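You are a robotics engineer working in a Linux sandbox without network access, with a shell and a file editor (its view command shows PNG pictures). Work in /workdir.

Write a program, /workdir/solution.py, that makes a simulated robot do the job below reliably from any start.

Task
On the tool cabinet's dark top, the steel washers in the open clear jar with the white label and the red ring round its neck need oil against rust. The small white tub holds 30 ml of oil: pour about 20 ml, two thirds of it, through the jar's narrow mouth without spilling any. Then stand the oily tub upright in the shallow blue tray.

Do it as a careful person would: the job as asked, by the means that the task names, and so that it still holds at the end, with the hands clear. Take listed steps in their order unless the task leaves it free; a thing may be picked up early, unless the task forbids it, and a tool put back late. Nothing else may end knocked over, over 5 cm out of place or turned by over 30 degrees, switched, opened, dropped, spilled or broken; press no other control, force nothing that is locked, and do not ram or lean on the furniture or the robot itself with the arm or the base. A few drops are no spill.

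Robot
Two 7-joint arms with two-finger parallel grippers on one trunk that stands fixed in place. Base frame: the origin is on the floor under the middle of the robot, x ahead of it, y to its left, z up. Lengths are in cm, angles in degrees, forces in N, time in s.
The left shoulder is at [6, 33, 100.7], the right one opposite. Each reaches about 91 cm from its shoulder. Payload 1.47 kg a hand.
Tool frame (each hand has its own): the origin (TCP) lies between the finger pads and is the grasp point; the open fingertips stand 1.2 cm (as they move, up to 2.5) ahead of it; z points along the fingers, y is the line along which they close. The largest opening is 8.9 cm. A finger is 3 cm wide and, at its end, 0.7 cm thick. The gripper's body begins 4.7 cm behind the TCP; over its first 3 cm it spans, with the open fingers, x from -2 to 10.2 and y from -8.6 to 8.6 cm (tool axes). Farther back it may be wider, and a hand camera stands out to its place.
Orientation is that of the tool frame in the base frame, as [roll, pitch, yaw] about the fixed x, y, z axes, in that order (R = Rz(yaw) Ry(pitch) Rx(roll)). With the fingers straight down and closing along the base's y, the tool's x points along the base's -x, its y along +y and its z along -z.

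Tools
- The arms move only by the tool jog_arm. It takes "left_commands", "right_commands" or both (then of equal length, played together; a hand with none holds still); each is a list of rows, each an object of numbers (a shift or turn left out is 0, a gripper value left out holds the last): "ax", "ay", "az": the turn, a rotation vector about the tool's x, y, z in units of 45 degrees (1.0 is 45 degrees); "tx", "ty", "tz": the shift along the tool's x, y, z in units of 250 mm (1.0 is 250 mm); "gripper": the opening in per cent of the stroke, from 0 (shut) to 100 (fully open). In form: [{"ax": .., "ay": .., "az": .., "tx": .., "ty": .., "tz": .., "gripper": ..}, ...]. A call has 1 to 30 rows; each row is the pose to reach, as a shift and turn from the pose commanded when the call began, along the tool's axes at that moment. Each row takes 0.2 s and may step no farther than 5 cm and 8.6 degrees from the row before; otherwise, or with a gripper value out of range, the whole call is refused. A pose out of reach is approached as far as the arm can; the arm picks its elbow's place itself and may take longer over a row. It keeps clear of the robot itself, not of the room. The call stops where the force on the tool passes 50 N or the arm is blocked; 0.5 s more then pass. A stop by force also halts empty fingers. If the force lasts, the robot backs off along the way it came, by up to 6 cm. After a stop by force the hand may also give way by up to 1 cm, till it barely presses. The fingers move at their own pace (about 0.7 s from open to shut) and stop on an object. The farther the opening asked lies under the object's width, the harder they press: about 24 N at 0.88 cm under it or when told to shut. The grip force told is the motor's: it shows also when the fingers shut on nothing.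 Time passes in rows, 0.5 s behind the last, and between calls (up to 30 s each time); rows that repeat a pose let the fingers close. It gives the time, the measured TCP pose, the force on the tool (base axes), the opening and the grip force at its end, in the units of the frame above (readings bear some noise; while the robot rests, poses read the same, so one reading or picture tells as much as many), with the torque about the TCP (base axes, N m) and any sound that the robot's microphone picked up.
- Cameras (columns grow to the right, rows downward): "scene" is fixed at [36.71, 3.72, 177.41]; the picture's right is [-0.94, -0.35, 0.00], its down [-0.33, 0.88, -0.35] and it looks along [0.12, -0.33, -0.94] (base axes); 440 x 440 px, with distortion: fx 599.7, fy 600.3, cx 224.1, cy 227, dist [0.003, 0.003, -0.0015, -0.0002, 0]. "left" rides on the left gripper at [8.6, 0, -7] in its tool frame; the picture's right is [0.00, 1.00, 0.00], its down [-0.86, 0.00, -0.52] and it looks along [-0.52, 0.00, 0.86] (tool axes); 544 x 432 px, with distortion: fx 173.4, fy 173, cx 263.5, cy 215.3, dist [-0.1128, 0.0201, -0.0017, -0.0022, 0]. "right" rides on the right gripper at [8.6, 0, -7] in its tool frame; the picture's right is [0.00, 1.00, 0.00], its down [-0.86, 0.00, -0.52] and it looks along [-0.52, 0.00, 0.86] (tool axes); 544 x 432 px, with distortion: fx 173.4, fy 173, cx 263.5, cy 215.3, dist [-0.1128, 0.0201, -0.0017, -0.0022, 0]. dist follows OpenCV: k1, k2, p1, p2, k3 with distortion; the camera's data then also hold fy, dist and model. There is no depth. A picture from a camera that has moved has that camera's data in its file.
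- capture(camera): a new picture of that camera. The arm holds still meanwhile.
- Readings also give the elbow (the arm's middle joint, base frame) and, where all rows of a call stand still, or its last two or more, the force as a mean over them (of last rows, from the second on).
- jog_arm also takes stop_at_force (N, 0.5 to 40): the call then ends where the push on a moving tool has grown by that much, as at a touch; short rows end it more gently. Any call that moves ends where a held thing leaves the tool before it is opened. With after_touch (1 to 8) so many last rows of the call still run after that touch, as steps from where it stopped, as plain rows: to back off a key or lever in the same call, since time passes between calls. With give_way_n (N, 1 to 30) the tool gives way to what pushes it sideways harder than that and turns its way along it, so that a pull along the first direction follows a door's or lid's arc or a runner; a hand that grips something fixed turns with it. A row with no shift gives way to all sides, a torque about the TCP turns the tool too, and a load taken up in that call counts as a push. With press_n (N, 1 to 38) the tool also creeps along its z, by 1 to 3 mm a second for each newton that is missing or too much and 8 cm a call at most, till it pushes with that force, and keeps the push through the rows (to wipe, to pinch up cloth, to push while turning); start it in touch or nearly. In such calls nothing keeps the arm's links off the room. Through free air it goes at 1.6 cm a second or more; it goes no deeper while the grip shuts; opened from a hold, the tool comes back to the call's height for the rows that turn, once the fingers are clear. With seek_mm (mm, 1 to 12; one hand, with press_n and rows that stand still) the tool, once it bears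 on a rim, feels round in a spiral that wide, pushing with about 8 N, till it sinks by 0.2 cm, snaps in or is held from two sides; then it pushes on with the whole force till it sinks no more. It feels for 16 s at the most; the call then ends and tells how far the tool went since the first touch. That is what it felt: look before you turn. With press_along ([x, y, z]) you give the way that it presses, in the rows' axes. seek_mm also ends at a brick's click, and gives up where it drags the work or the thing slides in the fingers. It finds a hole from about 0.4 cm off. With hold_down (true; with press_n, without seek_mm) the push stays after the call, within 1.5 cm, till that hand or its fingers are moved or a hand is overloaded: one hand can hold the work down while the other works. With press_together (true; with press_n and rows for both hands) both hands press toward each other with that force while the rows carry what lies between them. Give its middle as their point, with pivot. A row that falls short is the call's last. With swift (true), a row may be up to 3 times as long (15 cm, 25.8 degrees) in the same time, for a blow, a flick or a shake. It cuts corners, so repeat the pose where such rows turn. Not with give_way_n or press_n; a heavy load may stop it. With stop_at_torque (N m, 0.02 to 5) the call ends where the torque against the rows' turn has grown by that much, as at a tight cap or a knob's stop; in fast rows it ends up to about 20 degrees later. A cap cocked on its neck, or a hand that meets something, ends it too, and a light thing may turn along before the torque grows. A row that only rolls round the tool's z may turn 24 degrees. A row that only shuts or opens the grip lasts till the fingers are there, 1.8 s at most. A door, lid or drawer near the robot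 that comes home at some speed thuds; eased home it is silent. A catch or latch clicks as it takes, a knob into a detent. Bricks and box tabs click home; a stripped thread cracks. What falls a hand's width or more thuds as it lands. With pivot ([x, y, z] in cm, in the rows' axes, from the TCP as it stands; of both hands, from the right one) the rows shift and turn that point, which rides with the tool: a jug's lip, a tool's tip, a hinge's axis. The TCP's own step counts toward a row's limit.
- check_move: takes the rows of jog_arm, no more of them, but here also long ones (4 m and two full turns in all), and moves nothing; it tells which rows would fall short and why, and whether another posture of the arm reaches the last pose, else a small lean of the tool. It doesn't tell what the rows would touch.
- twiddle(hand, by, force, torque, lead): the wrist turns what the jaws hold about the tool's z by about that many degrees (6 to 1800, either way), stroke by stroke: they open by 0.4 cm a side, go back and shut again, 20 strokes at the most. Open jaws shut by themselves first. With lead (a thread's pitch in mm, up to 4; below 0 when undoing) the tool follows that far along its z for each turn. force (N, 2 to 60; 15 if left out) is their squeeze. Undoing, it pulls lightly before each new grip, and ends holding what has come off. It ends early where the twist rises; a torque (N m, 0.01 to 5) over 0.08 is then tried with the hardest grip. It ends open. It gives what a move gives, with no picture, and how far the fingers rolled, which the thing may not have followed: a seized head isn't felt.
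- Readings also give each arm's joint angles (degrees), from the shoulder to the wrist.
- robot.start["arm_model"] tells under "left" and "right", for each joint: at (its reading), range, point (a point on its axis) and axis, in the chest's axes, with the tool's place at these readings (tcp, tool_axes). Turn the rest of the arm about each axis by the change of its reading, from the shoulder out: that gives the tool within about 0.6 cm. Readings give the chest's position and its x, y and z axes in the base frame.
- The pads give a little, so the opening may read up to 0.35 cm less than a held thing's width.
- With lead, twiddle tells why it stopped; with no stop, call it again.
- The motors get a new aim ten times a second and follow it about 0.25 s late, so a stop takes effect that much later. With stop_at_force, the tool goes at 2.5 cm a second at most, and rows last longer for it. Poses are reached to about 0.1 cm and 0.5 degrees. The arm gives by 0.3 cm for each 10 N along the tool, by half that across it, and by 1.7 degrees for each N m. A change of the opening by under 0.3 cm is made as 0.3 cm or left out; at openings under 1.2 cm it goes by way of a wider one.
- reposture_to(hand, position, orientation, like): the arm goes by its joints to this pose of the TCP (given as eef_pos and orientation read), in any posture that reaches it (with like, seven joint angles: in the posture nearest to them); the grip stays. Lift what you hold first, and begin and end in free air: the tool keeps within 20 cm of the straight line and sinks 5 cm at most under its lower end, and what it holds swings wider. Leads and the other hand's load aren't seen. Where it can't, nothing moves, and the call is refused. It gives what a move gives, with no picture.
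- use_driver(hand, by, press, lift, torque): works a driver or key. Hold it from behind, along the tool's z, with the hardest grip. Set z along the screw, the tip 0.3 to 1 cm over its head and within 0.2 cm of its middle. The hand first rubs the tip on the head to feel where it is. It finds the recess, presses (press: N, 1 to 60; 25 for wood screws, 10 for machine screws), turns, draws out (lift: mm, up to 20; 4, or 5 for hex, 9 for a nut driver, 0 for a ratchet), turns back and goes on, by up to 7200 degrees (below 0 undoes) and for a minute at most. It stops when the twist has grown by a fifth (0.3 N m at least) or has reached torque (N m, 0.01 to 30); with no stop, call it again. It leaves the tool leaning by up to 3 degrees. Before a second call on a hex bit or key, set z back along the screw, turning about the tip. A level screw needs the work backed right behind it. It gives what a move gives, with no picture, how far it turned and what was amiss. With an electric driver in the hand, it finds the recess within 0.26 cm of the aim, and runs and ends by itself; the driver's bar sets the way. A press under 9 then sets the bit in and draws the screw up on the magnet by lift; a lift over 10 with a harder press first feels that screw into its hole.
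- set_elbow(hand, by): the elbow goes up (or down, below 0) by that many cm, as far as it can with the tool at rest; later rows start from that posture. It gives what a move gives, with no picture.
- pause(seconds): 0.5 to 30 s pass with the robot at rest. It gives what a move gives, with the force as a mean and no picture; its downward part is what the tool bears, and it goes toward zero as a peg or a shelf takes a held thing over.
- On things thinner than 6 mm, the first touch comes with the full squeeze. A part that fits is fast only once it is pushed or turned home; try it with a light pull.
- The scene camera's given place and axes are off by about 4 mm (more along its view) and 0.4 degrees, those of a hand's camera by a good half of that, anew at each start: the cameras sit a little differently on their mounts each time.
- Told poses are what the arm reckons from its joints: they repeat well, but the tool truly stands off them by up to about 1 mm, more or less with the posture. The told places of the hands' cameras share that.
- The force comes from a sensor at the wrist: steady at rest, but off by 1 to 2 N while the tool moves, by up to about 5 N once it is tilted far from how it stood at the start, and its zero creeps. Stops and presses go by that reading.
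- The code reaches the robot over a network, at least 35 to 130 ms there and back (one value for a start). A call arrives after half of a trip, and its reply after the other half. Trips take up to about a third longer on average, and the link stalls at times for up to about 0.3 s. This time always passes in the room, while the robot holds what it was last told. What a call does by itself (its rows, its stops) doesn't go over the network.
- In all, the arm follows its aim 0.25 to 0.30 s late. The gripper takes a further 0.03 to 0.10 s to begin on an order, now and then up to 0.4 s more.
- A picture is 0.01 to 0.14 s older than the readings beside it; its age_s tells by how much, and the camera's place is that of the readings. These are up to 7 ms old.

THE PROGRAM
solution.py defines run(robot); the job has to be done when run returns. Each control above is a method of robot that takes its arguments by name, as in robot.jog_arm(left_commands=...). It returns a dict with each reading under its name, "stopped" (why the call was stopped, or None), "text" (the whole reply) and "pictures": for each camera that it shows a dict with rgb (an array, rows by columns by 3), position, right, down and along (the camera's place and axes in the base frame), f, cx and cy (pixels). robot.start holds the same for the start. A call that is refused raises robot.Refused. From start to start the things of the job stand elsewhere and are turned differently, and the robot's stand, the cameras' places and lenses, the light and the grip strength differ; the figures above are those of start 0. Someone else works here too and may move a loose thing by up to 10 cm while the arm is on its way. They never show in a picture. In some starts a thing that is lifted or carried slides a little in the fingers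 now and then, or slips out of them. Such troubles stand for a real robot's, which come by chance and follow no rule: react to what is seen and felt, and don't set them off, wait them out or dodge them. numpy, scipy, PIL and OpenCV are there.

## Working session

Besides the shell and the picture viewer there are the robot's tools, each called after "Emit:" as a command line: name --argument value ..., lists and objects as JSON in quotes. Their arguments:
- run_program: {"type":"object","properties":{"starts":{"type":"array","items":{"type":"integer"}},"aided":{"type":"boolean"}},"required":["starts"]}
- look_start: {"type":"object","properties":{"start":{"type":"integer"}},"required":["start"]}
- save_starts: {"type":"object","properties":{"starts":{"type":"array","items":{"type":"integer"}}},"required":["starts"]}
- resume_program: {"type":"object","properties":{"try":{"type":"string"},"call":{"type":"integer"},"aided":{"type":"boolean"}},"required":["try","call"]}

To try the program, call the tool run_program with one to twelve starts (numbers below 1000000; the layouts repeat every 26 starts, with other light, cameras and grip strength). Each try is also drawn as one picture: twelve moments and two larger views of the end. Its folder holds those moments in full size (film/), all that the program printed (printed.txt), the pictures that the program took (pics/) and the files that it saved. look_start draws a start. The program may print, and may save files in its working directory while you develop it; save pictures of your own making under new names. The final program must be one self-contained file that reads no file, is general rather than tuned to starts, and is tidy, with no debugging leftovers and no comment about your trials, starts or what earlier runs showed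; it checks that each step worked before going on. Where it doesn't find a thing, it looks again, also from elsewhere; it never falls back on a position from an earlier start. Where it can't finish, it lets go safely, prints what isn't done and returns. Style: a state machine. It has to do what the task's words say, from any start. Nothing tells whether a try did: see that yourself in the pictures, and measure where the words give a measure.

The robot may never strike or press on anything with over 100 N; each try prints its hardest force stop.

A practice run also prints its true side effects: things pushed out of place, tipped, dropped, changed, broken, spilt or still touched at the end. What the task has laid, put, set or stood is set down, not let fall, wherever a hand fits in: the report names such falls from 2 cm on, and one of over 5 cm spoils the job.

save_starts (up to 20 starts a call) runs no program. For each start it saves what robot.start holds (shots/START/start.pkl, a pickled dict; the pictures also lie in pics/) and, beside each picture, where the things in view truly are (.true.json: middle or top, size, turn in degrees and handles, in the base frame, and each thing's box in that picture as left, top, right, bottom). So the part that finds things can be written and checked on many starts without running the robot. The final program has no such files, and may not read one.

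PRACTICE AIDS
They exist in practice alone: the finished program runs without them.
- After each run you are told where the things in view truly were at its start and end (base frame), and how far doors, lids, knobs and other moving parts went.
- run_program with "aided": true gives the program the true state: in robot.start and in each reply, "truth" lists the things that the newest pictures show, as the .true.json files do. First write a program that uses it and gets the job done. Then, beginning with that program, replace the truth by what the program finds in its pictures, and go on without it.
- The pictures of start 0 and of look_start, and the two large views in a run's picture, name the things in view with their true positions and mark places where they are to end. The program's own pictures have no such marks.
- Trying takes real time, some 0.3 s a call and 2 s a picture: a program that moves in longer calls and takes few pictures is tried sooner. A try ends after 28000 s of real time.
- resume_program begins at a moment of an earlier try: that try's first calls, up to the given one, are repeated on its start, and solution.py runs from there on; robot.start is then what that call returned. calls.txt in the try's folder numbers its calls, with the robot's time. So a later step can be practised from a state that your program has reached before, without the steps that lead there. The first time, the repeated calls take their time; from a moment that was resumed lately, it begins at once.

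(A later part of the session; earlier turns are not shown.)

View /workdir/runs/025_start63/film.png

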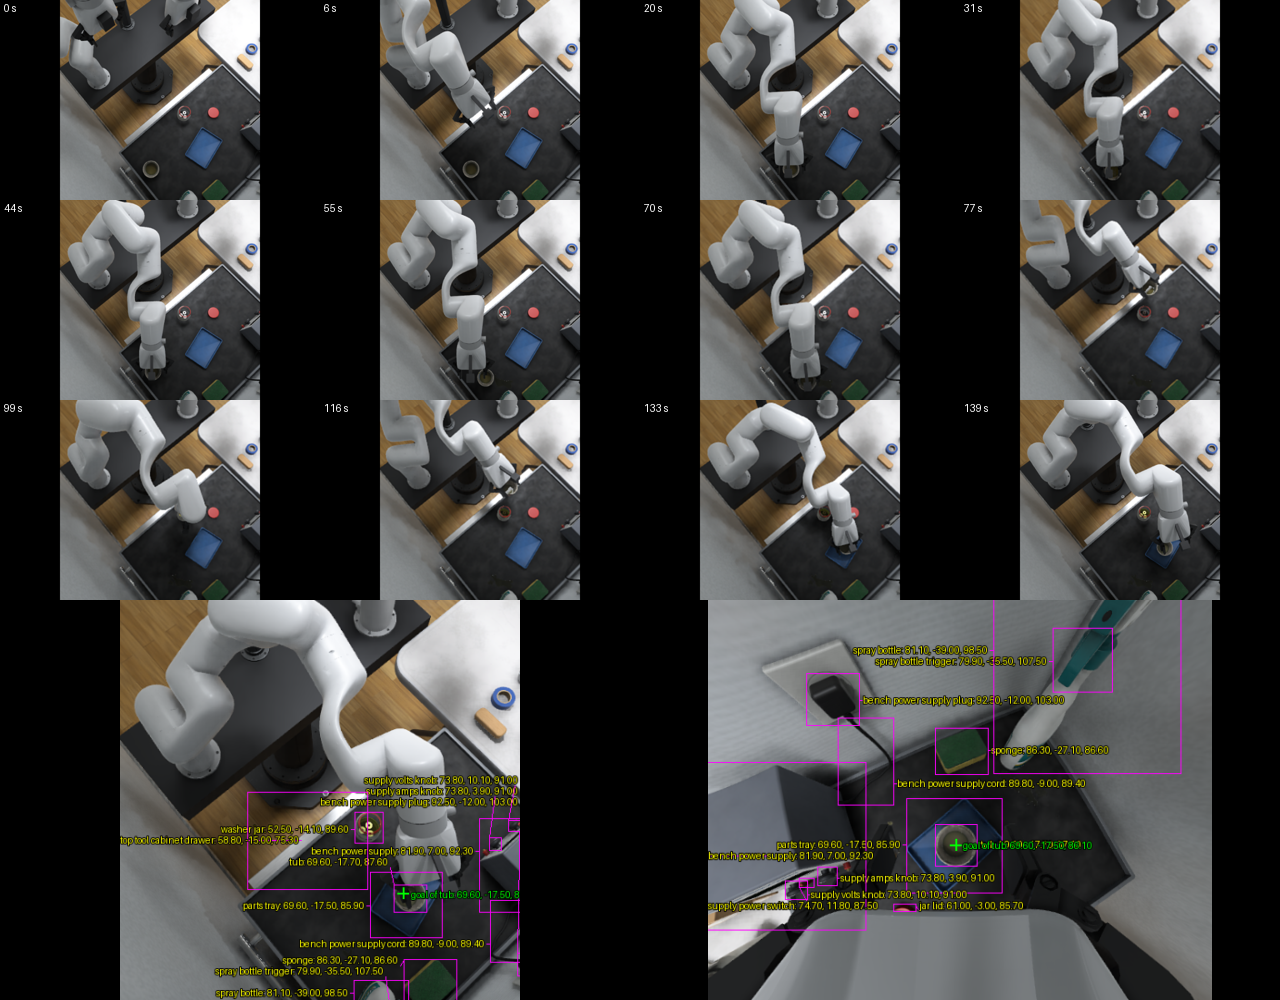

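```bash
cd /workdir; ls; ls src; wc -l src/*; cat build.sh
```

```text
__pycache__
build.sh
dev
pics
runs
shots
solution.py
src
start0
summ.py
dev_cal.py
dev_tail.py
p0.py
p1.py
p2.py
p3.py
p4.py
   29 src/dev_cal.py
   25 src/dev_tail.py
   60 src/p0.py
  217 src/p1.py
  155 src/p2.py
  148 src/p3.py
  451 src/p4.py
 1085 total
cd /workdir/src; cat p0.py p1.py p2.py p3.py p4.py "$@" > ../solution.py; python -m py_compile ../solution.py
```

```bash
cd /workdir; cat src/p4*.py
```

```text
# ---------------------------------------------------------------- moving

class Hand:
    """Moves one hand through poses in the base frame and keeps its latest readings."""

    def __init__(self, robot, side):
        self.robot, self.side, self.reading = robot, side, robot.start

    def read(self, name):
        return np.array(self.reading[f'{self.side}_{name}'], float)

    @property
    def pose(self):
        return self.read('eef_pos'), Rotation.from_euler('xyz', self.read('orientation'), degrees=True).as_matrix()

    def jog(self, rows, **options):
        self.reading = self.robot.jog_arm(**{f'{self.side}_commands': rows}, **options)
        return not self.reading['stopped']

    def play(self, poses, **options):
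        """One row for each pose; false if the arm was stopped."""
        for first in range(0, len(poses), 30):
            place, axes = self.pose
            rows = [np.r_[axes.T @ (p - place) / 25, Rotation.from_matrix(axes.T @ a).as_rotvec(degrees=True) / 45]
                    for p, a in poses[first:first + 30]]
            if not self.jog([dict(zip(('tx', 'ty', 'tz', 'ax', 'ay', 'az'), row.tolist())) for row in rows], **options):
                return False
        return True

    def move(self, pose, pace=1.8, swing=3.5, **options):
        """Go straight to a pose, easing in and out; true if the hand got there."""
        start = self.pose
        angle = np.degrees(Rotation.from_matrix(start[1].T @ pose[1]).magnitude())
        count = int(max(2, np.ceil(np.linalg.norm(pose[0] - start[0]) / pace), np.ceil(angle / swing)))
        t = np.arange(1, count + 1) / count
        return self.play(between(start, pose, t * t * (3 - 2 * t)), **options) and self.is_at(pose)

    def is_at(self, pose):
        place, axes = self.pose
        return np.linalg.norm(pose[0] - place) < 0.8 and Rotation.from_matrix(axes.T @ pose[1]).magnitude() < 0.07

    def reposture(self, pose, like):
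        angles = Rotation.from_matrix(pose[1]).as_euler('xyz', degrees=True)
        self.reading = self.robot.reposture_to(hand=self.side, position=pose[0].tolist(), orientation=angles.tolist(),
                                               like=list(map(float, like)))
        return not self.reading['stopped']

    def grip(self, gap):
        self.jog([{'gripper': min(100.0, gap / 0.089)}])

    def wait(self, seconds):
        self.reading = self.robot.pause(seconds=seconds)


# ---------------------------------------------------------------- the job

READY = np.array([50.0, -25.0, 112.0]), tool_axes(0, 35)
POSTURES = np.array([[-16, -34, 24, 134, 13, 43, 1], [-37, -41, 38, 133, 32, 48, -13],
                     [-51, -50, 45, 131, 46, 56, -23], [-63, -60, 48, 130, 58, 67, -30]], float)
LOOKOUTS = [(50, -18, 112), (50, -2, 112), (50, -32, 112), (45, -10, 108), (54, -18, 116), (45, -30, 108)]
LEFT_PARK = np.array([32.0, 32.0, 120.0])
OPEN_GAP, RELEASE_GAP, SQUEEZE_GAP = 8.4, 8.1, 5.6
MOVED = 1.5                     # a thing seen farther than this from where it was calls for a new plan
SLID, MAX_REGRIPS = 1.0, 2      # a tub that has slid farther than this in the fingers is set down and taken anew
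FILL, SHARE, LEEWAY = 30.0, 2 / 3, 2.5
DRY_TILT, ML_PER_DEGREE = 71.8, 1.0     # tilted by t, the tub holds back (DRY_TILT - t) * ML_PER_DEGREE
AXIS_NOISE = 0.035              # of the gauged axis, in radians


class Job:
    """A state machine: each state is a method that does one step, checks it and returns the next state."""

    MAX_VISITS = 8

    def __init__(self, robot):
        self.robot = robot
        self.hand = Hand(robot, 'right')
        self.planner = Planner(robot.start)
        self.tub = self.jar = self.tray = self.room = None
        self.hold = None            # set while the tub is in the hand
        self.heading = 0.0          # of the hand while the tub is upright
        self.way = None             # the chosen Pour
        self.spot = None            # where the tub is to be set down
        self.fill = FILL            # what the tub held at first
        self.left = None            # what it holds, once pouring has begun
        self.extra_tilt = 0.0       # what this hold has proved to need over the reckoned tilt
        self.reached = 0.0          # the tilt that the last pour got to
        self.visits = Counter()
        self.poured = self.placed = False

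    def run(self):
        state = self.make_room
        try:
            while state:
                self.visits[state] += 1
                if self.visits[state] > self.MAX_VISITS:
                    raise Trouble(f'the step "{state.__name__}" keeps failing')
                state = state()
        except (Trouble, self.robot.Refused) as reason:
            print(f'Giving up: {reason}.')
            self.let_go()
        self.report()

    # ---- helpers

    def view(self, camera):
        return View(self.robot.capture(camera=camera)['pictures'][camera])

    def note(self, views):
        """Take each thing's place from the first view that shows it; gives the names of those seen."""
        finders = dict(jar=find_jar, tray=find_tray) if self.hold else dict(tub=find_tub, jar=find_jar, tray=find_tray)
        seen = set()
        for name, find in finders.items():
            place = next((p for p in map(find, views) if p is not None), None)
            if place is not None:
                setattr(self, name, place)
                seen.add(name)
        return seen

    def look(self):
        return self.note([self.view('right'), self.view('scene')])

    def go(self, pose, **options):
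        if not self.hand.move(pose, **options) and not self.lost():
            raise Trouble(f'the arm did not get through ({self.hand.reading["stopped"] or "out of reach"})')

    def choose(self, ways, extra, gap, joints=None):
        joints = self.hand.read('joint angles') if joints is None else joints
        return self.planner.choose(joints, ways, extra, hand_spheres(gap), self.room, self.jar)

    def lost(self):
        """Whether the tub should be in the hand and is not."""
        return self.hold is not None and not SQUEEZE_GAP + 0.3 < self.hand.read('finger_gap') < 2 * TUB_RADIUS + 0.5

    def tub_in_tray(self):
        offset = np.abs(turn(UP, -self.tray[3]) @ (self.tub - self.tray[:3]))[:2]
        return bool(np.all(offset < np.array(TRAY_SIZE) / 2 - 2.5))

    def rise(self):
        """Go straight up till the hand and its load clear the jar."""
        pose = self.hand.pose
        missing = TOP + CARRY_HEIGHT + GRIP_HEIGHT - pose[0][2]
        if missing > 0.3:
            self.go(raised(pose, missing), pace=1.0)

    def measure_hold(self, view):
        """Update where the tub sits in the hand; false if it does not show there."""
        pose = self.hand.pose
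        rim = find_held_rim(view, *self.hold.tub(pose))
        if rim is not None:
            self.hold = Hold(pose[1].T @ (rim - pose[0]), self.hold.axis)
        return rim is not None

    def check_hold(self, view):
        """The state that mends a lost or insecure hold, or None if the job can go on."""
        if self.lost():
            return self.recover
        secure = self.measure_hold(view) and np.linalg.norm(self.hold.rim - Hold().rim) < SLID
        return None if secure or self.poured or self.visits[self.regrip] >= MAX_REGRIPS else self.regrip

    def measure_fill(self, view):
        """From the full, tilted tub: how much it holds and how far it has turned in the fingers."""
        pose = self.hand.pose
        reading = gauge(view, *self.hold.tub(pose))
        if reading is None or abs(reading[2] - FILL) > FILL / 4:
            return False
        rim, axis, self.fill = reading
        slip = pose[1].T @ axis - self.hold.axis
        trust = slip @ slip / (slip @ slip + AXIS_NOISE ** 2)
        axis = self.hold.axis + trust * slip
        rim = self.hold.rim + trust * (pose[1].T @ (rim - pose[0]) - self.hold.rim)
        self.hold = Hold(rim, axis / np.linalg.norm(axis))
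        return True

    def bring_over(self, spots, costs):
        """Carry the tub over the best of the spots, with the hand turned clear of the jar and the clutter."""
        options = [(spot, self.planner.bearing(spot) + yaw, cost)
                   for spot, cost in zip(spots, costs) for yaw in range(-90, 91, 10)]
        above = [self.hold.upright(spot + CARRY_HEIGHT * UP, heading) for spot, heading, _ in options]
        ways = [[self.hand.pose, pose, raised(pose, -CARRY_HEIGHT), pose] for pose in above]
        best, safe = self.choose(ways, [cost for *_, cost in options], RELEASE_GAP)
        if safe:
            self.spot, self.heading, _ = options[best]
            self.go(above[best])
        return safe

    def lower_to(self, height, pace=0.7):
        """Bring the tub's foot to this height over its spot; false if it met something on the way."""
        return self.hand.move(self.hold.upright(self.spot + height * UP, self.heading), pace=pace, stop_at_force=5)

    def touch_down(self):
        """Lower the tub till it meets something; true if that is at about the height of the top."""
        if self.lower_to(3.0) and self.lower_to(1.2, pace=0.4):
            sunk = self.hold.upright(self.spot - 1.3 * UP, self.heading)
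            self.hand.play(between(self.hand.pose, sunk, np.arange(1, 26) / 25), stop_at_force=3)
        foot = self.hold.tub(self.hand.pose)[0][2] - TUB_HEIGHT
        return bool(self.hand.reading['stopped']) and not self.lost() and foot < TOP + 1.3

    def release(self):
        self.hand.grip(RELEASE_GAP)
        self.hold = None
        self.rise()

    # ---- states

    def make_room(self):
        left = Hand(self.robot, 'left')
        if not left.move((LEFT_PARK, left.pose[1]), pace=3.0):
            raise Trouble('the left arm could not be moved aside')
        if not self.hand.reposture(READY, POSTURES[1]):
            raise Trouble('the right arm could not be brought over the cabinet')
        return self.survey

    def survey(self):
        """Look at the top from several places with the empty hand; from all of them if it is not the first time."""
        self.rise()
        self.tub = None
        views = [self.view('scene')]
        self.note(views)
        for count, place in enumerate(LOOKOUTS, 1):
            self.go((np.array(place, float), READY[1]), pace=3.0, swing=5.0)
            views.append(self.view('right'))
            self.note(views[-1:])
            missing = [name for name in ('tub', 'jar', 'tray') if getattr(self, name) is None]
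            if count >= 3 and not missing and self.visits[self.survey] == 1:
                break
        if 'tub' in missing or 'jar' in missing:
            raise Trouble(f'cannot find the {" or the ".join(missing)}')
        self.placed = self.poured and 'tray' not in missing and self.tub_in_tray()
        if self.placed:
            return None
        self.room = Room(views, self.tub, self.jar)
        return self.take_posture

    def grasp_ways(self, start):
        headings, hold = np.arange(-60.0, 76.0, 5.0), Hold()
        above = [hold.upright(self.tub + CARRY_HEIGHT * UP, heading) for heading in headings]
        ways = [[start, pose, raised(pose, -CARRY_HEIGHT), pose] for pose in above]
        return headings, ways, 0.2 * ((headings - self.planner.bearing(self.tub)) / 45) ** 2

    def take_posture(self):
        """Swing the elbow to where it leaves most room between the wall and the jar."""
        headings, ways, extra = self.grasp_ways(READY)
        count = len(POSTURES)
        best, safe = self.choose(ways * count, np.tile(extra, count), OPEN_GAP, np.repeat(POSTURES, len(ways), 0))
        if not safe:
            if self.visits[self.survey] > 1:
                raise Trouble('there is no safe way to the tub')
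            return self.survey
        self.go(READY, pace=3.0, swing=5.0)
        if not self.hand.reposture(READY, POSTURES[best // len(ways)]):
            raise Trouble('the arm was stopped while changing its posture')
        return self.reach

    def reach(self):
        """Hover over the tub and see that it and the jar are still where they were."""
        headings, ways, extra = self.grasp_ways(self.hand.pose)
        best, safe = self.choose(ways, extra, OPEN_GAP)
        if not safe:
            return self.take_posture
        self.heading = headings[best]
        self.hand.grip(OPEN_GAP)
        self.go(ways[best][1], pace=2.5, swing=5.0)
        tub, jar = self.tub, self.jar
        if 'tub' not in self.look():
            return self.survey
        return self.reach if max(apart(tub, self.tub), apart(jar, self.jar)) > MOVED else self.grasp

    def grasp(self):
        """Come down round the tub, looking once more on the way and before the fingers shut."""
        for height in (4.0, 0.0):
            tub, jar = self.tub, self.jar
            arrived = self.hand.move(Hold().upright(tub + height * UP, self.heading), pace=0.7, stop_at_force=6)
            seen = self.look() if height else self.note([self.view('right')])
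            if not arrived or 'tub' not in seen or apart(tub, self.tub) > 0.8 or apart(jar, self.jar) > MOVED:
                self.rise()
                return self.reach if 'tub' in self.look() else self.survey
        self.hand.grip(SQUEEZE_GAP)
        self.hold, self.extra_tilt = Hold(), 0.0
        return self.recover if self.lost() else self.lift

    def lift(self):
        self.rise()
        self.hand.wait(1.0)
        return self.check_hold(self.view('right')) or (self.deliver if self.poured else self.carry)

    def regrip(self):
        """The tub has slid toward the fingertips: stand it back in its old place."""
        if self.bring_over([self.tub], [0.0]) and self.touch_down():
            return self.recover
        return self.lift

    def recover(self):
        """The tub stands or has left the fingers: get clear of it and look where it is."""
        self.release()
        return self.reach if 'tub' in self.look() else self.survey

    def search(self, name):
        """Carry the tub from lookout to lookout till the named thing is seen."""
        self.rise()
        if name in self.look():
            return
        for x, y, z in LOOKOUTS:
            headings = np.arange(-30.0, 61.0, 15.0)
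            ways = [[self.hand.pose, self.hold.upright(np.array([x, y, z - GRIP_HEIGHT]), h)] for h in headings]
            best, safe = self.choose(ways, (headings / 90) ** 2, 2 * TUB_RADIUS)
            if safe:
                self.heading = headings[best]
                self.go(ways[best][1])
                if self.lost() or name in self.look():
                    return
        raise Trouble(f'cannot find the {name}')

    def carry(self):
        """Bring the upright tub up to the jar, from the side that suits the arm best."""
        self.search('jar')
        if self.lost():
            return self.recover
        hold, jar, bearing = self.hold, self.jar, self.planner.bearing(self.jar)
        pours = [Pour(bearing + yaw + side, side, bearing + np.clip(yaw, -early, early))
                 for side in (0, -15, 15, -30, 30) for yaw in range(-80, 81, 10) for early in (15, 40)]
        tilts = (AIM_TILT, 50.0, FULL_TILT, AIM_TILT)
        ways = [[self.hand.pose, p.standby(hold, jar), *(p.pose(hold, jar, t) for t in tilts), p.standby(hold, jar)]
                for p in pours]
        best, safe = self.choose(ways, [abs(p.side) / 50 for p in pours], 6.7)
        if not safe:
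            raise Trouble('there is no safe way to pour')
        self.way, self.heading = pours[best], pours[best].heading
        self.go(ways[best][1])
        self.hand.wait(1.0)
        view = self.view('right')
        self.note([view])
        return self.check_hold(view) or (self.carry if apart(jar, self.jar) > MOVED else self.aim)

    def aim(self):
        """Tilt the tub short of flowing and set its lip over the mouth, both seen in one picture."""
        for attempt in range(5):
            self.go(self.way.pose(self.hold, self.jar, AIM_TILT), pace=0.8, swing=2.0)
            self.hand.wait(1.5)
            view, jar = self.view('right'), self.jar
            if self.check_hold(view) or 'jar' not in self.note([view]) or apart(jar, self.jar) > MOVED:
                break
            ready = self.left is not None or self.measure_fill(view) or attempt >= 2
            if ready and np.linalg.norm(self.way.pose(self.hold, self.jar, AIM_TILT)[0] - self.hand.pose[0]) < 0.3:
                return self.pour
        if self.lost():
            return self.recover
        self.go(self.way.standby(self.hold, jar), pace=1.0, swing=2.5)
        return self.carry

    def tilt_tub(self, start, end, step):
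        tilts = np.linspace(start, end, int(np.ceil(abs(end - start) / step)) + 1)[1:]
        return self.hand.play([self.way.pose(self.hold, self.jar, tilt) for tilt in tilts])

    def pour(self):
        """Tilt to where the tub holds back just what is to stay in it, let the oil run out, and tilt back."""
        keep = (1 - SHARE) * self.fill
        if self.tilt_tub(AIM_TILT, min(FULL_TILT, DRY_TILT - keep / ML_PER_DEGREE + self.extra_tilt), 1.0):
            self.hand.wait(3.0)
        if self.lost():
            return self.recover
        self.reached = np.degrees(np.arccos(self.hold.tub(self.hand.pose)[1][2]))
        self.tilt_tub(max(self.reached, AIM_TILT + 1), AIM_TILT, 2.5)
        return self.check_pour

    def check_pour(self):
        """Gauge what is left in the tub; if that is too much, pour again with more tilt."""
        keep = (1 - SHARE) * self.fill
        self.left = expected = min(self.fill, (DRY_TILT + self.extra_tilt - self.reached) * ML_PER_DEGREE)
        for tilt in (AIM_TILT, AIM_TILT + 5, AIM_TILT - 5):
            self.go(self.way.pose(self.hold, self.jar, tilt), pace=0.8, swing=2.0)
            self.hand.wait(1.5)
            if self.lost():
                return self.recover
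            view = self.view('right')
            reading = self.measure_hold(view) and gauge(view, *self.hold.tub(self.hand.pose))
            if reading:
                self.left = reading[2]
                break
        else:
            print('The oil left in the tub does not show; it is reckoned from the tilt.')
        if self.left > keep + LEEWAY:
            self.extra_tilt += min(self.left - expected, 10.0) / ML_PER_DEGREE
            return self.aim
        self.poured = True
        self.go(self.way.standby(self.hold, self.jar), pace=1.0, swing=2.5)
        return self.deliver

    def deliver(self):
        """Bring the tub over the tray."""
        self.search('tray')
        if self.lost():
            return self.recover
        shifts = np.array([(along, across, 0) for along in (0, -2, 2) for across in (0, -0.6, 0.6)])
        if not self.bring_over(self.tray[:3] + shifts @ turn(UP, self.tray[3]).T, np.abs(shifts) @ [0.1, 0.5, 0]):
            raise Trouble('there is no safe way to the tray')
        return self.set_down

    def set_down(self):
        """Lower the tub till it bears on the tray's floor, after seeing that the tray is still there."""
        for height in (CARRY_HEIGHT, TRAY_HEIGHT + 2.0):
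            arrived = self.lower_to(height)
            view = self.view('right')
            if self.check_hold(view):
                return self.recover
            jar = find_jar(view)
            if not arrived or not tray_in_place(view, self.tray, self.hand.pose, self.hold) or (
                    jar is not None and apart(jar, self.jar) > MOVED):
                return self.deliver
        if not self.touch_down():
            return self.recover if self.lost() else self.deliver
        self.release()
        return self.verify

    def verify(self):
        """See the tub standing inside the tray, and take the hand away."""
        if 'tub' not in self.look():
            return self.survey
        if not self.tub_in_tray():
            return self.reach
        self.placed = True
        self.go(raised(self.hand.pose, 5.0))
        return None

    # ---- the end

    def let_go(self):
        """Stand the tub back where it was picked up, if it is still held, and lift the hand clear."""
        try:
            if self.hold and not self.lost():
                self.rise()
                self.spot = self.tub
                self.lower_to(CARRY_HEIGHT)
                self.touch_down()
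            self.release()
        except (Trouble, self.robot.Refused) as reason:
            print(f'Could not get clear: {reason}.')

    def report(self):
        if self.left is None:
            print('Not done: no oil is poured into the jar.')
        else:
            right = abs(self.left - (1 - SHARE) * self.fill) < 2 * LEEWAY
            print(f'{"Done" if right else "Not done as asked"}: about {self.fill - self.left:.0f} ml '
                  f'of {self.fill:.0f} ml are poured into the jar.')
        print('Done: the tub stands in the tray.' if self.placed else 'Not done: the tub is not standing in the tray.')


def run(robot):
    Job(robot).run()
```

```bash
cd /workdir; cat src/p0.py src/p1.py
```

```text
"""Pour two thirds of the oil from the white tub into the washer jar, then stand the tub in the blue tray.

The right arm does the job; the left one is only moved out of the way.
Lengths are in cm, angles in degrees, volumes in ml, places in the base frame.
"""
from collections import Counter

import cv2
import numpy as np
from scipy import ndimage, optimize
from scipy.spatial.transform import Rotation

UP = np.array([0.0, 0.0, 1.0])

# Sizes of the things.
TOP = 85.0                      # height of the cabinet
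WALL_GAP = 7.0                  # room between the cabinet's right edge and the wall
TUB_RADIUS, TUB_HEIGHT = 3.5, 4.5
JAR_RADIUS, JAR_HEIGHT = 3.0, 9.3
RING_RADIUS, RING_HEIGHT = 2.33, 7.8
TRAY_SIZE, TRAY_HEIGHT = (15.0, 11.0), 1.8


class Trouble(Exception):
    """A step that cannot be made to work."""


# ---------------------------------------------------------------- geometry

def level(azimuth):
    """The horizontal unit vector with this azimuth."""
    a = np.radians(azimuth)
    return np.stack([np.cos(a), np.sin(a), np.zeros_like(a)], -1)


def turn(axis, angle):
    return Rotation.from_rotvec(np.asarray(axis) * np.radians(angle)).as_matrix()


def tool_axes(heading, lean):
    """Fingers lean from straight down toward the heading, with the camera ahead and above."""
    return turn(UP, heading) @ turn([0, 1, 0], -lean) @ np.diag([1.0, -1.0, -1.0])


def azimuth_of(vector):
    return float(np.degrees(np.arctan2(vector[1], vector[0])))


def apart(a, b):
    """Horizontal distance."""
    return float(np.hypot(a[0] - b[0], a[1] - b[1]))


def spokes(normal, count):
    """Unit vectors spread evenly round the normal."""
    first = np.cross(normal, np.eye(3)[np.argmin(np.abs(normal))])
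    first /= np.linalg.norm(first)
    a = np.linspace(0, 2 * np.pi, count, endpoint=False)[:, None]
    return np.cos(a) * first + np.sin(a) * np.cross(normal, first)


# ---------------------------------------------------------------- seeing

class View:
    """One picture with its camera, white-balanced and split into the colours that matter."""

    def __init__(self, picture):
        self.place = np.array(picture['position'], float)
        u, _, v = np.linalg.svd(np.column_stack([picture['right'], picture['down'], picture['along']]))
        self.axes = u @ v
        self.focal = np.array([picture['f'], picture.get('fy', picture['f'])], float)
        self.middle = np.array([picture['cx'], picture['cy']], float)
        self.dist = np.array(picture.get('dist', np.zeros(5)), float)
        rgb = picture['rgb'].astype(np.float32)
        high, low = rgb.max(2), rgb.min(2)
        neutral = rgb[(high < 240) & (low > 25) & (high - low < 0.25 * high)]
        if len(neutral) > 500:
            rgb = rgb / np.median(neutral / neutral.mean(1, keepdims=True), 0)
        r, g, b = np.moveaxis(rgb, 2, 0)
        self.grey = rgb.mean(2)
        self.bright, self.white = rgb.max(2), rgb.min(2)
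        self.red = (r - g - np.abs(g - b)) / (r + 30)
        self.blue = (b - np.maximum(r, 2 * g - b)) / (b + 20)
        self.yellow = (np.minimum(r, g) - b) / (g + 10)
        self.olive = (2 * g - r - b) / (self.grey + 10)

    def pixels(self, points):
        """Where the points show in the picture; far outside it if the camera does not face them."""
        q = (np.asarray(points, float) - self.place) @ self.axes
        depth = np.maximum(q[..., 2], 1e-3)
        x, y = q[..., 0] / depth, q[..., 1] / depth
        k1, k2, p1, p2, k3 = self.dist
        r2 = x * x + y * y
        gain = 1 + r2 * (k1 + r2 * (k2 + r2 * k3))
        bent = np.stack([x * gain + 2 * p1 * x * y + p2 * (r2 + 2 * x * x),
                         y * gain + p1 * (r2 + 2 * y * y) + 2 * p2 * x * y], -1)
        return np.where((r2 < 5)[..., None], bent * self.focal + self.middle, -100.0)

    def sample(self, image, points, outside=0.0):
        uv = self.pixels(points)
        return ndimage.map_coordinates(image, [uv[..., 1], uv[..., 0]], order=1, cval=outside)

    def onto_plane(self, points, origin, normal):
        """Slide the points along their lines of sight onto a plane."""
        rays = points - self.place
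        return self.place + rays * ((origin - self.place) @ normal / (rays @ normal))[..., None]


class Grid:
    """A horizontal raster over the space in front of the robot."""

    def __init__(self, step, x=(35.0, 105.0), y=(-62.0, 32.0)):
        self.step = step
        self.xy = np.stack(np.meshgrid(np.arange(*x, step), np.arange(*y, step), indexing='ij'), -1)

    def at(self, z):
        return np.dstack([self.xy, np.full(self.xy.shape[:2], z)])

    def round_each(self, image, radius, count=16):
        """For every cell, the image's values on a circle round it."""
        return np.stack([cv2.warpAffine(image, np.array([[1, 0, dy], [0, 1, dx]]), image.shape[::-1],
                                        flags=cv2.INTER_LINEAR | cv2.WARP_INVERSE_MAP)
                         for dx, dy, _ in spokes(UP, count) * radius / self.step])

    def peak(self, score, z):
        cell = np.unravel_index(np.argmax(score), score.shape)
        return np.r_[self.xy[cell], z], float(score[cell])


FINE, COARSE = Grid(0.3), Grid(1.0)


def ring_score(view):
    """High where a thin red circle of the ring's size lies at the ring's height; a red disc scores nothing."""
    red = np.clip(view.sample(view.red, FINE.at(TOP + RING_HEIGHT)), 0, 0.3)
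    band = np.percentile(FINE.round_each(ndimage.maximum_filter(red, 2), RING_RADIUS), 25, axis=0)
    return band - FINE.round_each(red, 1.0, 8).mean(0) - FINE.round_each(red, 3.5, 8).mean(0)


def tub_score(view):
    """High where a bright colourless rim of the tub's size stands out round something yellow."""
    points = FINE.at(TOP + TUB_HEIGHT)
    white = np.log(view.sample(view.white, points) + 10)
    yellow = np.clip(view.sample(view.yellow, points), 0, 0.4)
    contrast = FINE.round_each(white, TUB_RADIUS - 0.3) - FINE.round_each(white, TUB_RADIUS + 0.7)
    rim = np.percentile(contrast, (25, 50), axis=0).mean(0)
    oil = ndimage.uniform_filter(yellow, 11) - np.median(FINE.round_each(yellow, TUB_RADIUS), axis=0)
    return np.clip(rim, 0, 1) * np.clip(oil / 0.1, 0, 1)


def slope_along(values, steps, blur):
    """The slope of each row of values, smoothed over about `blur` cm."""
    return np.gradient(ndimage.gaussian_filter1d(values, blur / (steps[1] - steps[0]), axis=1), steps, axis=1)


def fit_circle(view, centre, radius, find_offsets, spans):
    """Fit the place of a level circle of known size; gives it and the share of its length that agrees."""
    out = spokes(UP, 60)
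    share = 0.0
    for span in spans:
        steps = np.linspace(-span, span, 41)
        offsets, good = find_offsets(centre + out[:, None] * (radius + steps)[:, None], steps)
        if good.sum() < 20:
            return centre, 0.0
        seen = (centre + out * (radius + offsets)[:, None])[good]

        def misfit(c):
            return np.linalg.norm(view.onto_plane(seen, c, UP) - c, axis=1) - radius

        centre = optimize.least_squares(misfit, centre, loss='cauchy', f_scale=span / 8).x
        share = np.sum(np.abs(misfit(centre)) < 0.12) / len(out)
    return centre, share


def fit_ring(view, guess):
    def middle_of_red(points, steps):
        red = view.sample(view.red, points)
        peak = red.max(1, keepdims=True)
        weight = np.clip(red - 0.4 * peak, 0, None) + 1e-9
        return weight @ steps / weight.sum(1), peak[:, 0] > max(0.06, 0.4 * np.percentile(peak, 75))

    return fit_circle(view, guess, RING_RADIUS, middle_of_red, (1.0, 0.7, 0.7))


def fit_rim(view, guess):
    def outer_edge(points, steps):
        white = view.sample(view.white, points)
        fall = -slope_along(white, steps, 0.05) / (white.max(1, keepdims=True) + 10)
        return steps[fall.argmax(1)], fall.max(1) > 0.5

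    return fit_circle(view, guess, TUB_RADIUS, outer_edge, (0.9, 0.45, 0.3))


def find_circle(view, score, least, height, fit):
    """The foot of the thing whose circle, at this height over the top, best bears out a peak of the score."""
    best, best_share = None, 0.65
    for _ in range(6):
        guess, strength = FINE.peak(score, TOP + height)
        if strength < least:
            break
        score = np.where(np.linalg.norm(FINE.xy - guess[:2], axis=2) < 1.5, 0, score)
        centre, share = fit(guess)
        if share > best_share and abs(centre[2] - guess[2]) < 0.5 + 0.05 * (view.place[2] - guess[2]):
            best, best_share = view.onto_plane(centre, guess, UP) - height * UP, share
    return best


def find_jar(view):
    return find_circle(view, ring_score(view), 0.05, RING_HEIGHT, lambda guess: fit_ring(view, guess))


def find_tub(view):
    return find_circle(view, tub_score(view), 0.18, TUB_HEIGHT, lambda guess: fit_rim(view, guess))


def find_tray(view):
    """The middle and the long side's azimuth of a blue rectangle of the tray's size, or None."""
    blue = view.sample(view.blue, FINE.at(TOP + TRAY_HEIGHT - 0.5)) > 0.25
    labels, count = ndimage.label(ndimage.binary_opening(blue))
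    if not count:
        return None
    largest = FINE.xy[labels == 1 + np.argmax(np.bincount(labels.ravel())[1:])]
    middle, size, angle = cv2.minAreaRect(largest.astype(np.float32))
    excess = np.sort(size)[::-1] - TRAY_SIZE
    if excess.min() < -1.0 or excess.max() > 3.0:
        return None
    return np.r_[middle, TOP, angle if size[0] > size[1] else angle + 90]


def bare_top(view, seeds):
    """Mask of the dark top: the smooth, colourless, darkish stretch of the picture that holds the seeds."""
    soft = np.log(cv2.GaussianBlur(view.grey, (0, 0), 1.2) + 12)
    shades = view.sample(soft, seeds, np.nan)
    if np.isfinite(shades).sum() < 20:
        return np.zeros(soft.shape, bool)
    shade = np.nanpercentile(shades, 35)
    tint = cv2.GaussianBlur(view.bright / (view.grey + 12), (0, 0), 1.2)
    uv = np.round(view.pixels(seeds[shades < shade + 0.2])).astype(int)
    slope = np.hypot(*np.gradient(soft))
    grain = np.clip(2.5 * np.median(slope[uv[:, 1], uv[:, 0]]), 0.04, 0.055)
    plain = (slope < grain) & (soft < shade + 0.9) & (tint < 1.0)
    labels, _ = ndimage.label(ndimage.binary_opening(plain, np.ones((3, 3))))
    hits = np.bincount(labels[uv[:, 1], uv[:, 0]])
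    return ndimage.binary_closing(np.isin(labels, 1 + np.flatnonzero(hits[1:] >= 0.15 * len(uv))), np.ones((4, 4)))


class Room:
    """What the hand must keep off: the wall, and whatever hides the top in all views."""

    LAYERS = 36

    def __init__(self, views, tub, jar):
        cells = COARSE.at(TOP)
        space = cells[:, :, None] + np.arange(self.LAYERS)[:, None] * UP
        free = np.zeros(space.shape[:3], bool)
        seeds = np.concatenate([thing + spokes(UP, 24) * r for thing in (tub, jar) for r in (6, 9, 12)])
        sightings = np.zeros(cells.shape[:2], int)
        for view in views:
            top = bare_top(view, seeds)
            sightings += view.sample(top.astype(float), cells) > 0.5
            free |= view.sample((top | (view.blue > 0.25)).astype(float), space) > 0.5
        bare = COARSE.xy[sightings >= 2]
        if len(bare) < 300:
            raise Trouble('the top of the cabinet does not show')
        front, right = np.minimum(np.percentile(bare, 1.0, axis=0) - 1.5, np.minimum(tub, jar)[:2] - 4.0)
        self.wall = right - WALL_GAP
        standing = ~free & (np.cumsum(free, 2) <= 0.25 * np.arange(self.LAYERS))
        standing &= ((cells[..., 0] > front + 3) & (cells[..., 1] > right + 3))[..., None]
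        for thing in (tub, jar):
            standing[np.linalg.norm(COARSE.xy - thing[:2], axis=2) < 6.5] = False
        standing = ndimage.binary_opening(standing, np.ones((3, 3, 2)))
        self.distance = ndimage.distance_transform_edt(~standing) - 0.5

    def clearance(self, points):
        index = np.moveaxis(points - COARSE.at(TOP)[0, 0], -1, 0)
        return ndimage.map_coordinates(self.distance, index, order=1, cval=50.0)
```

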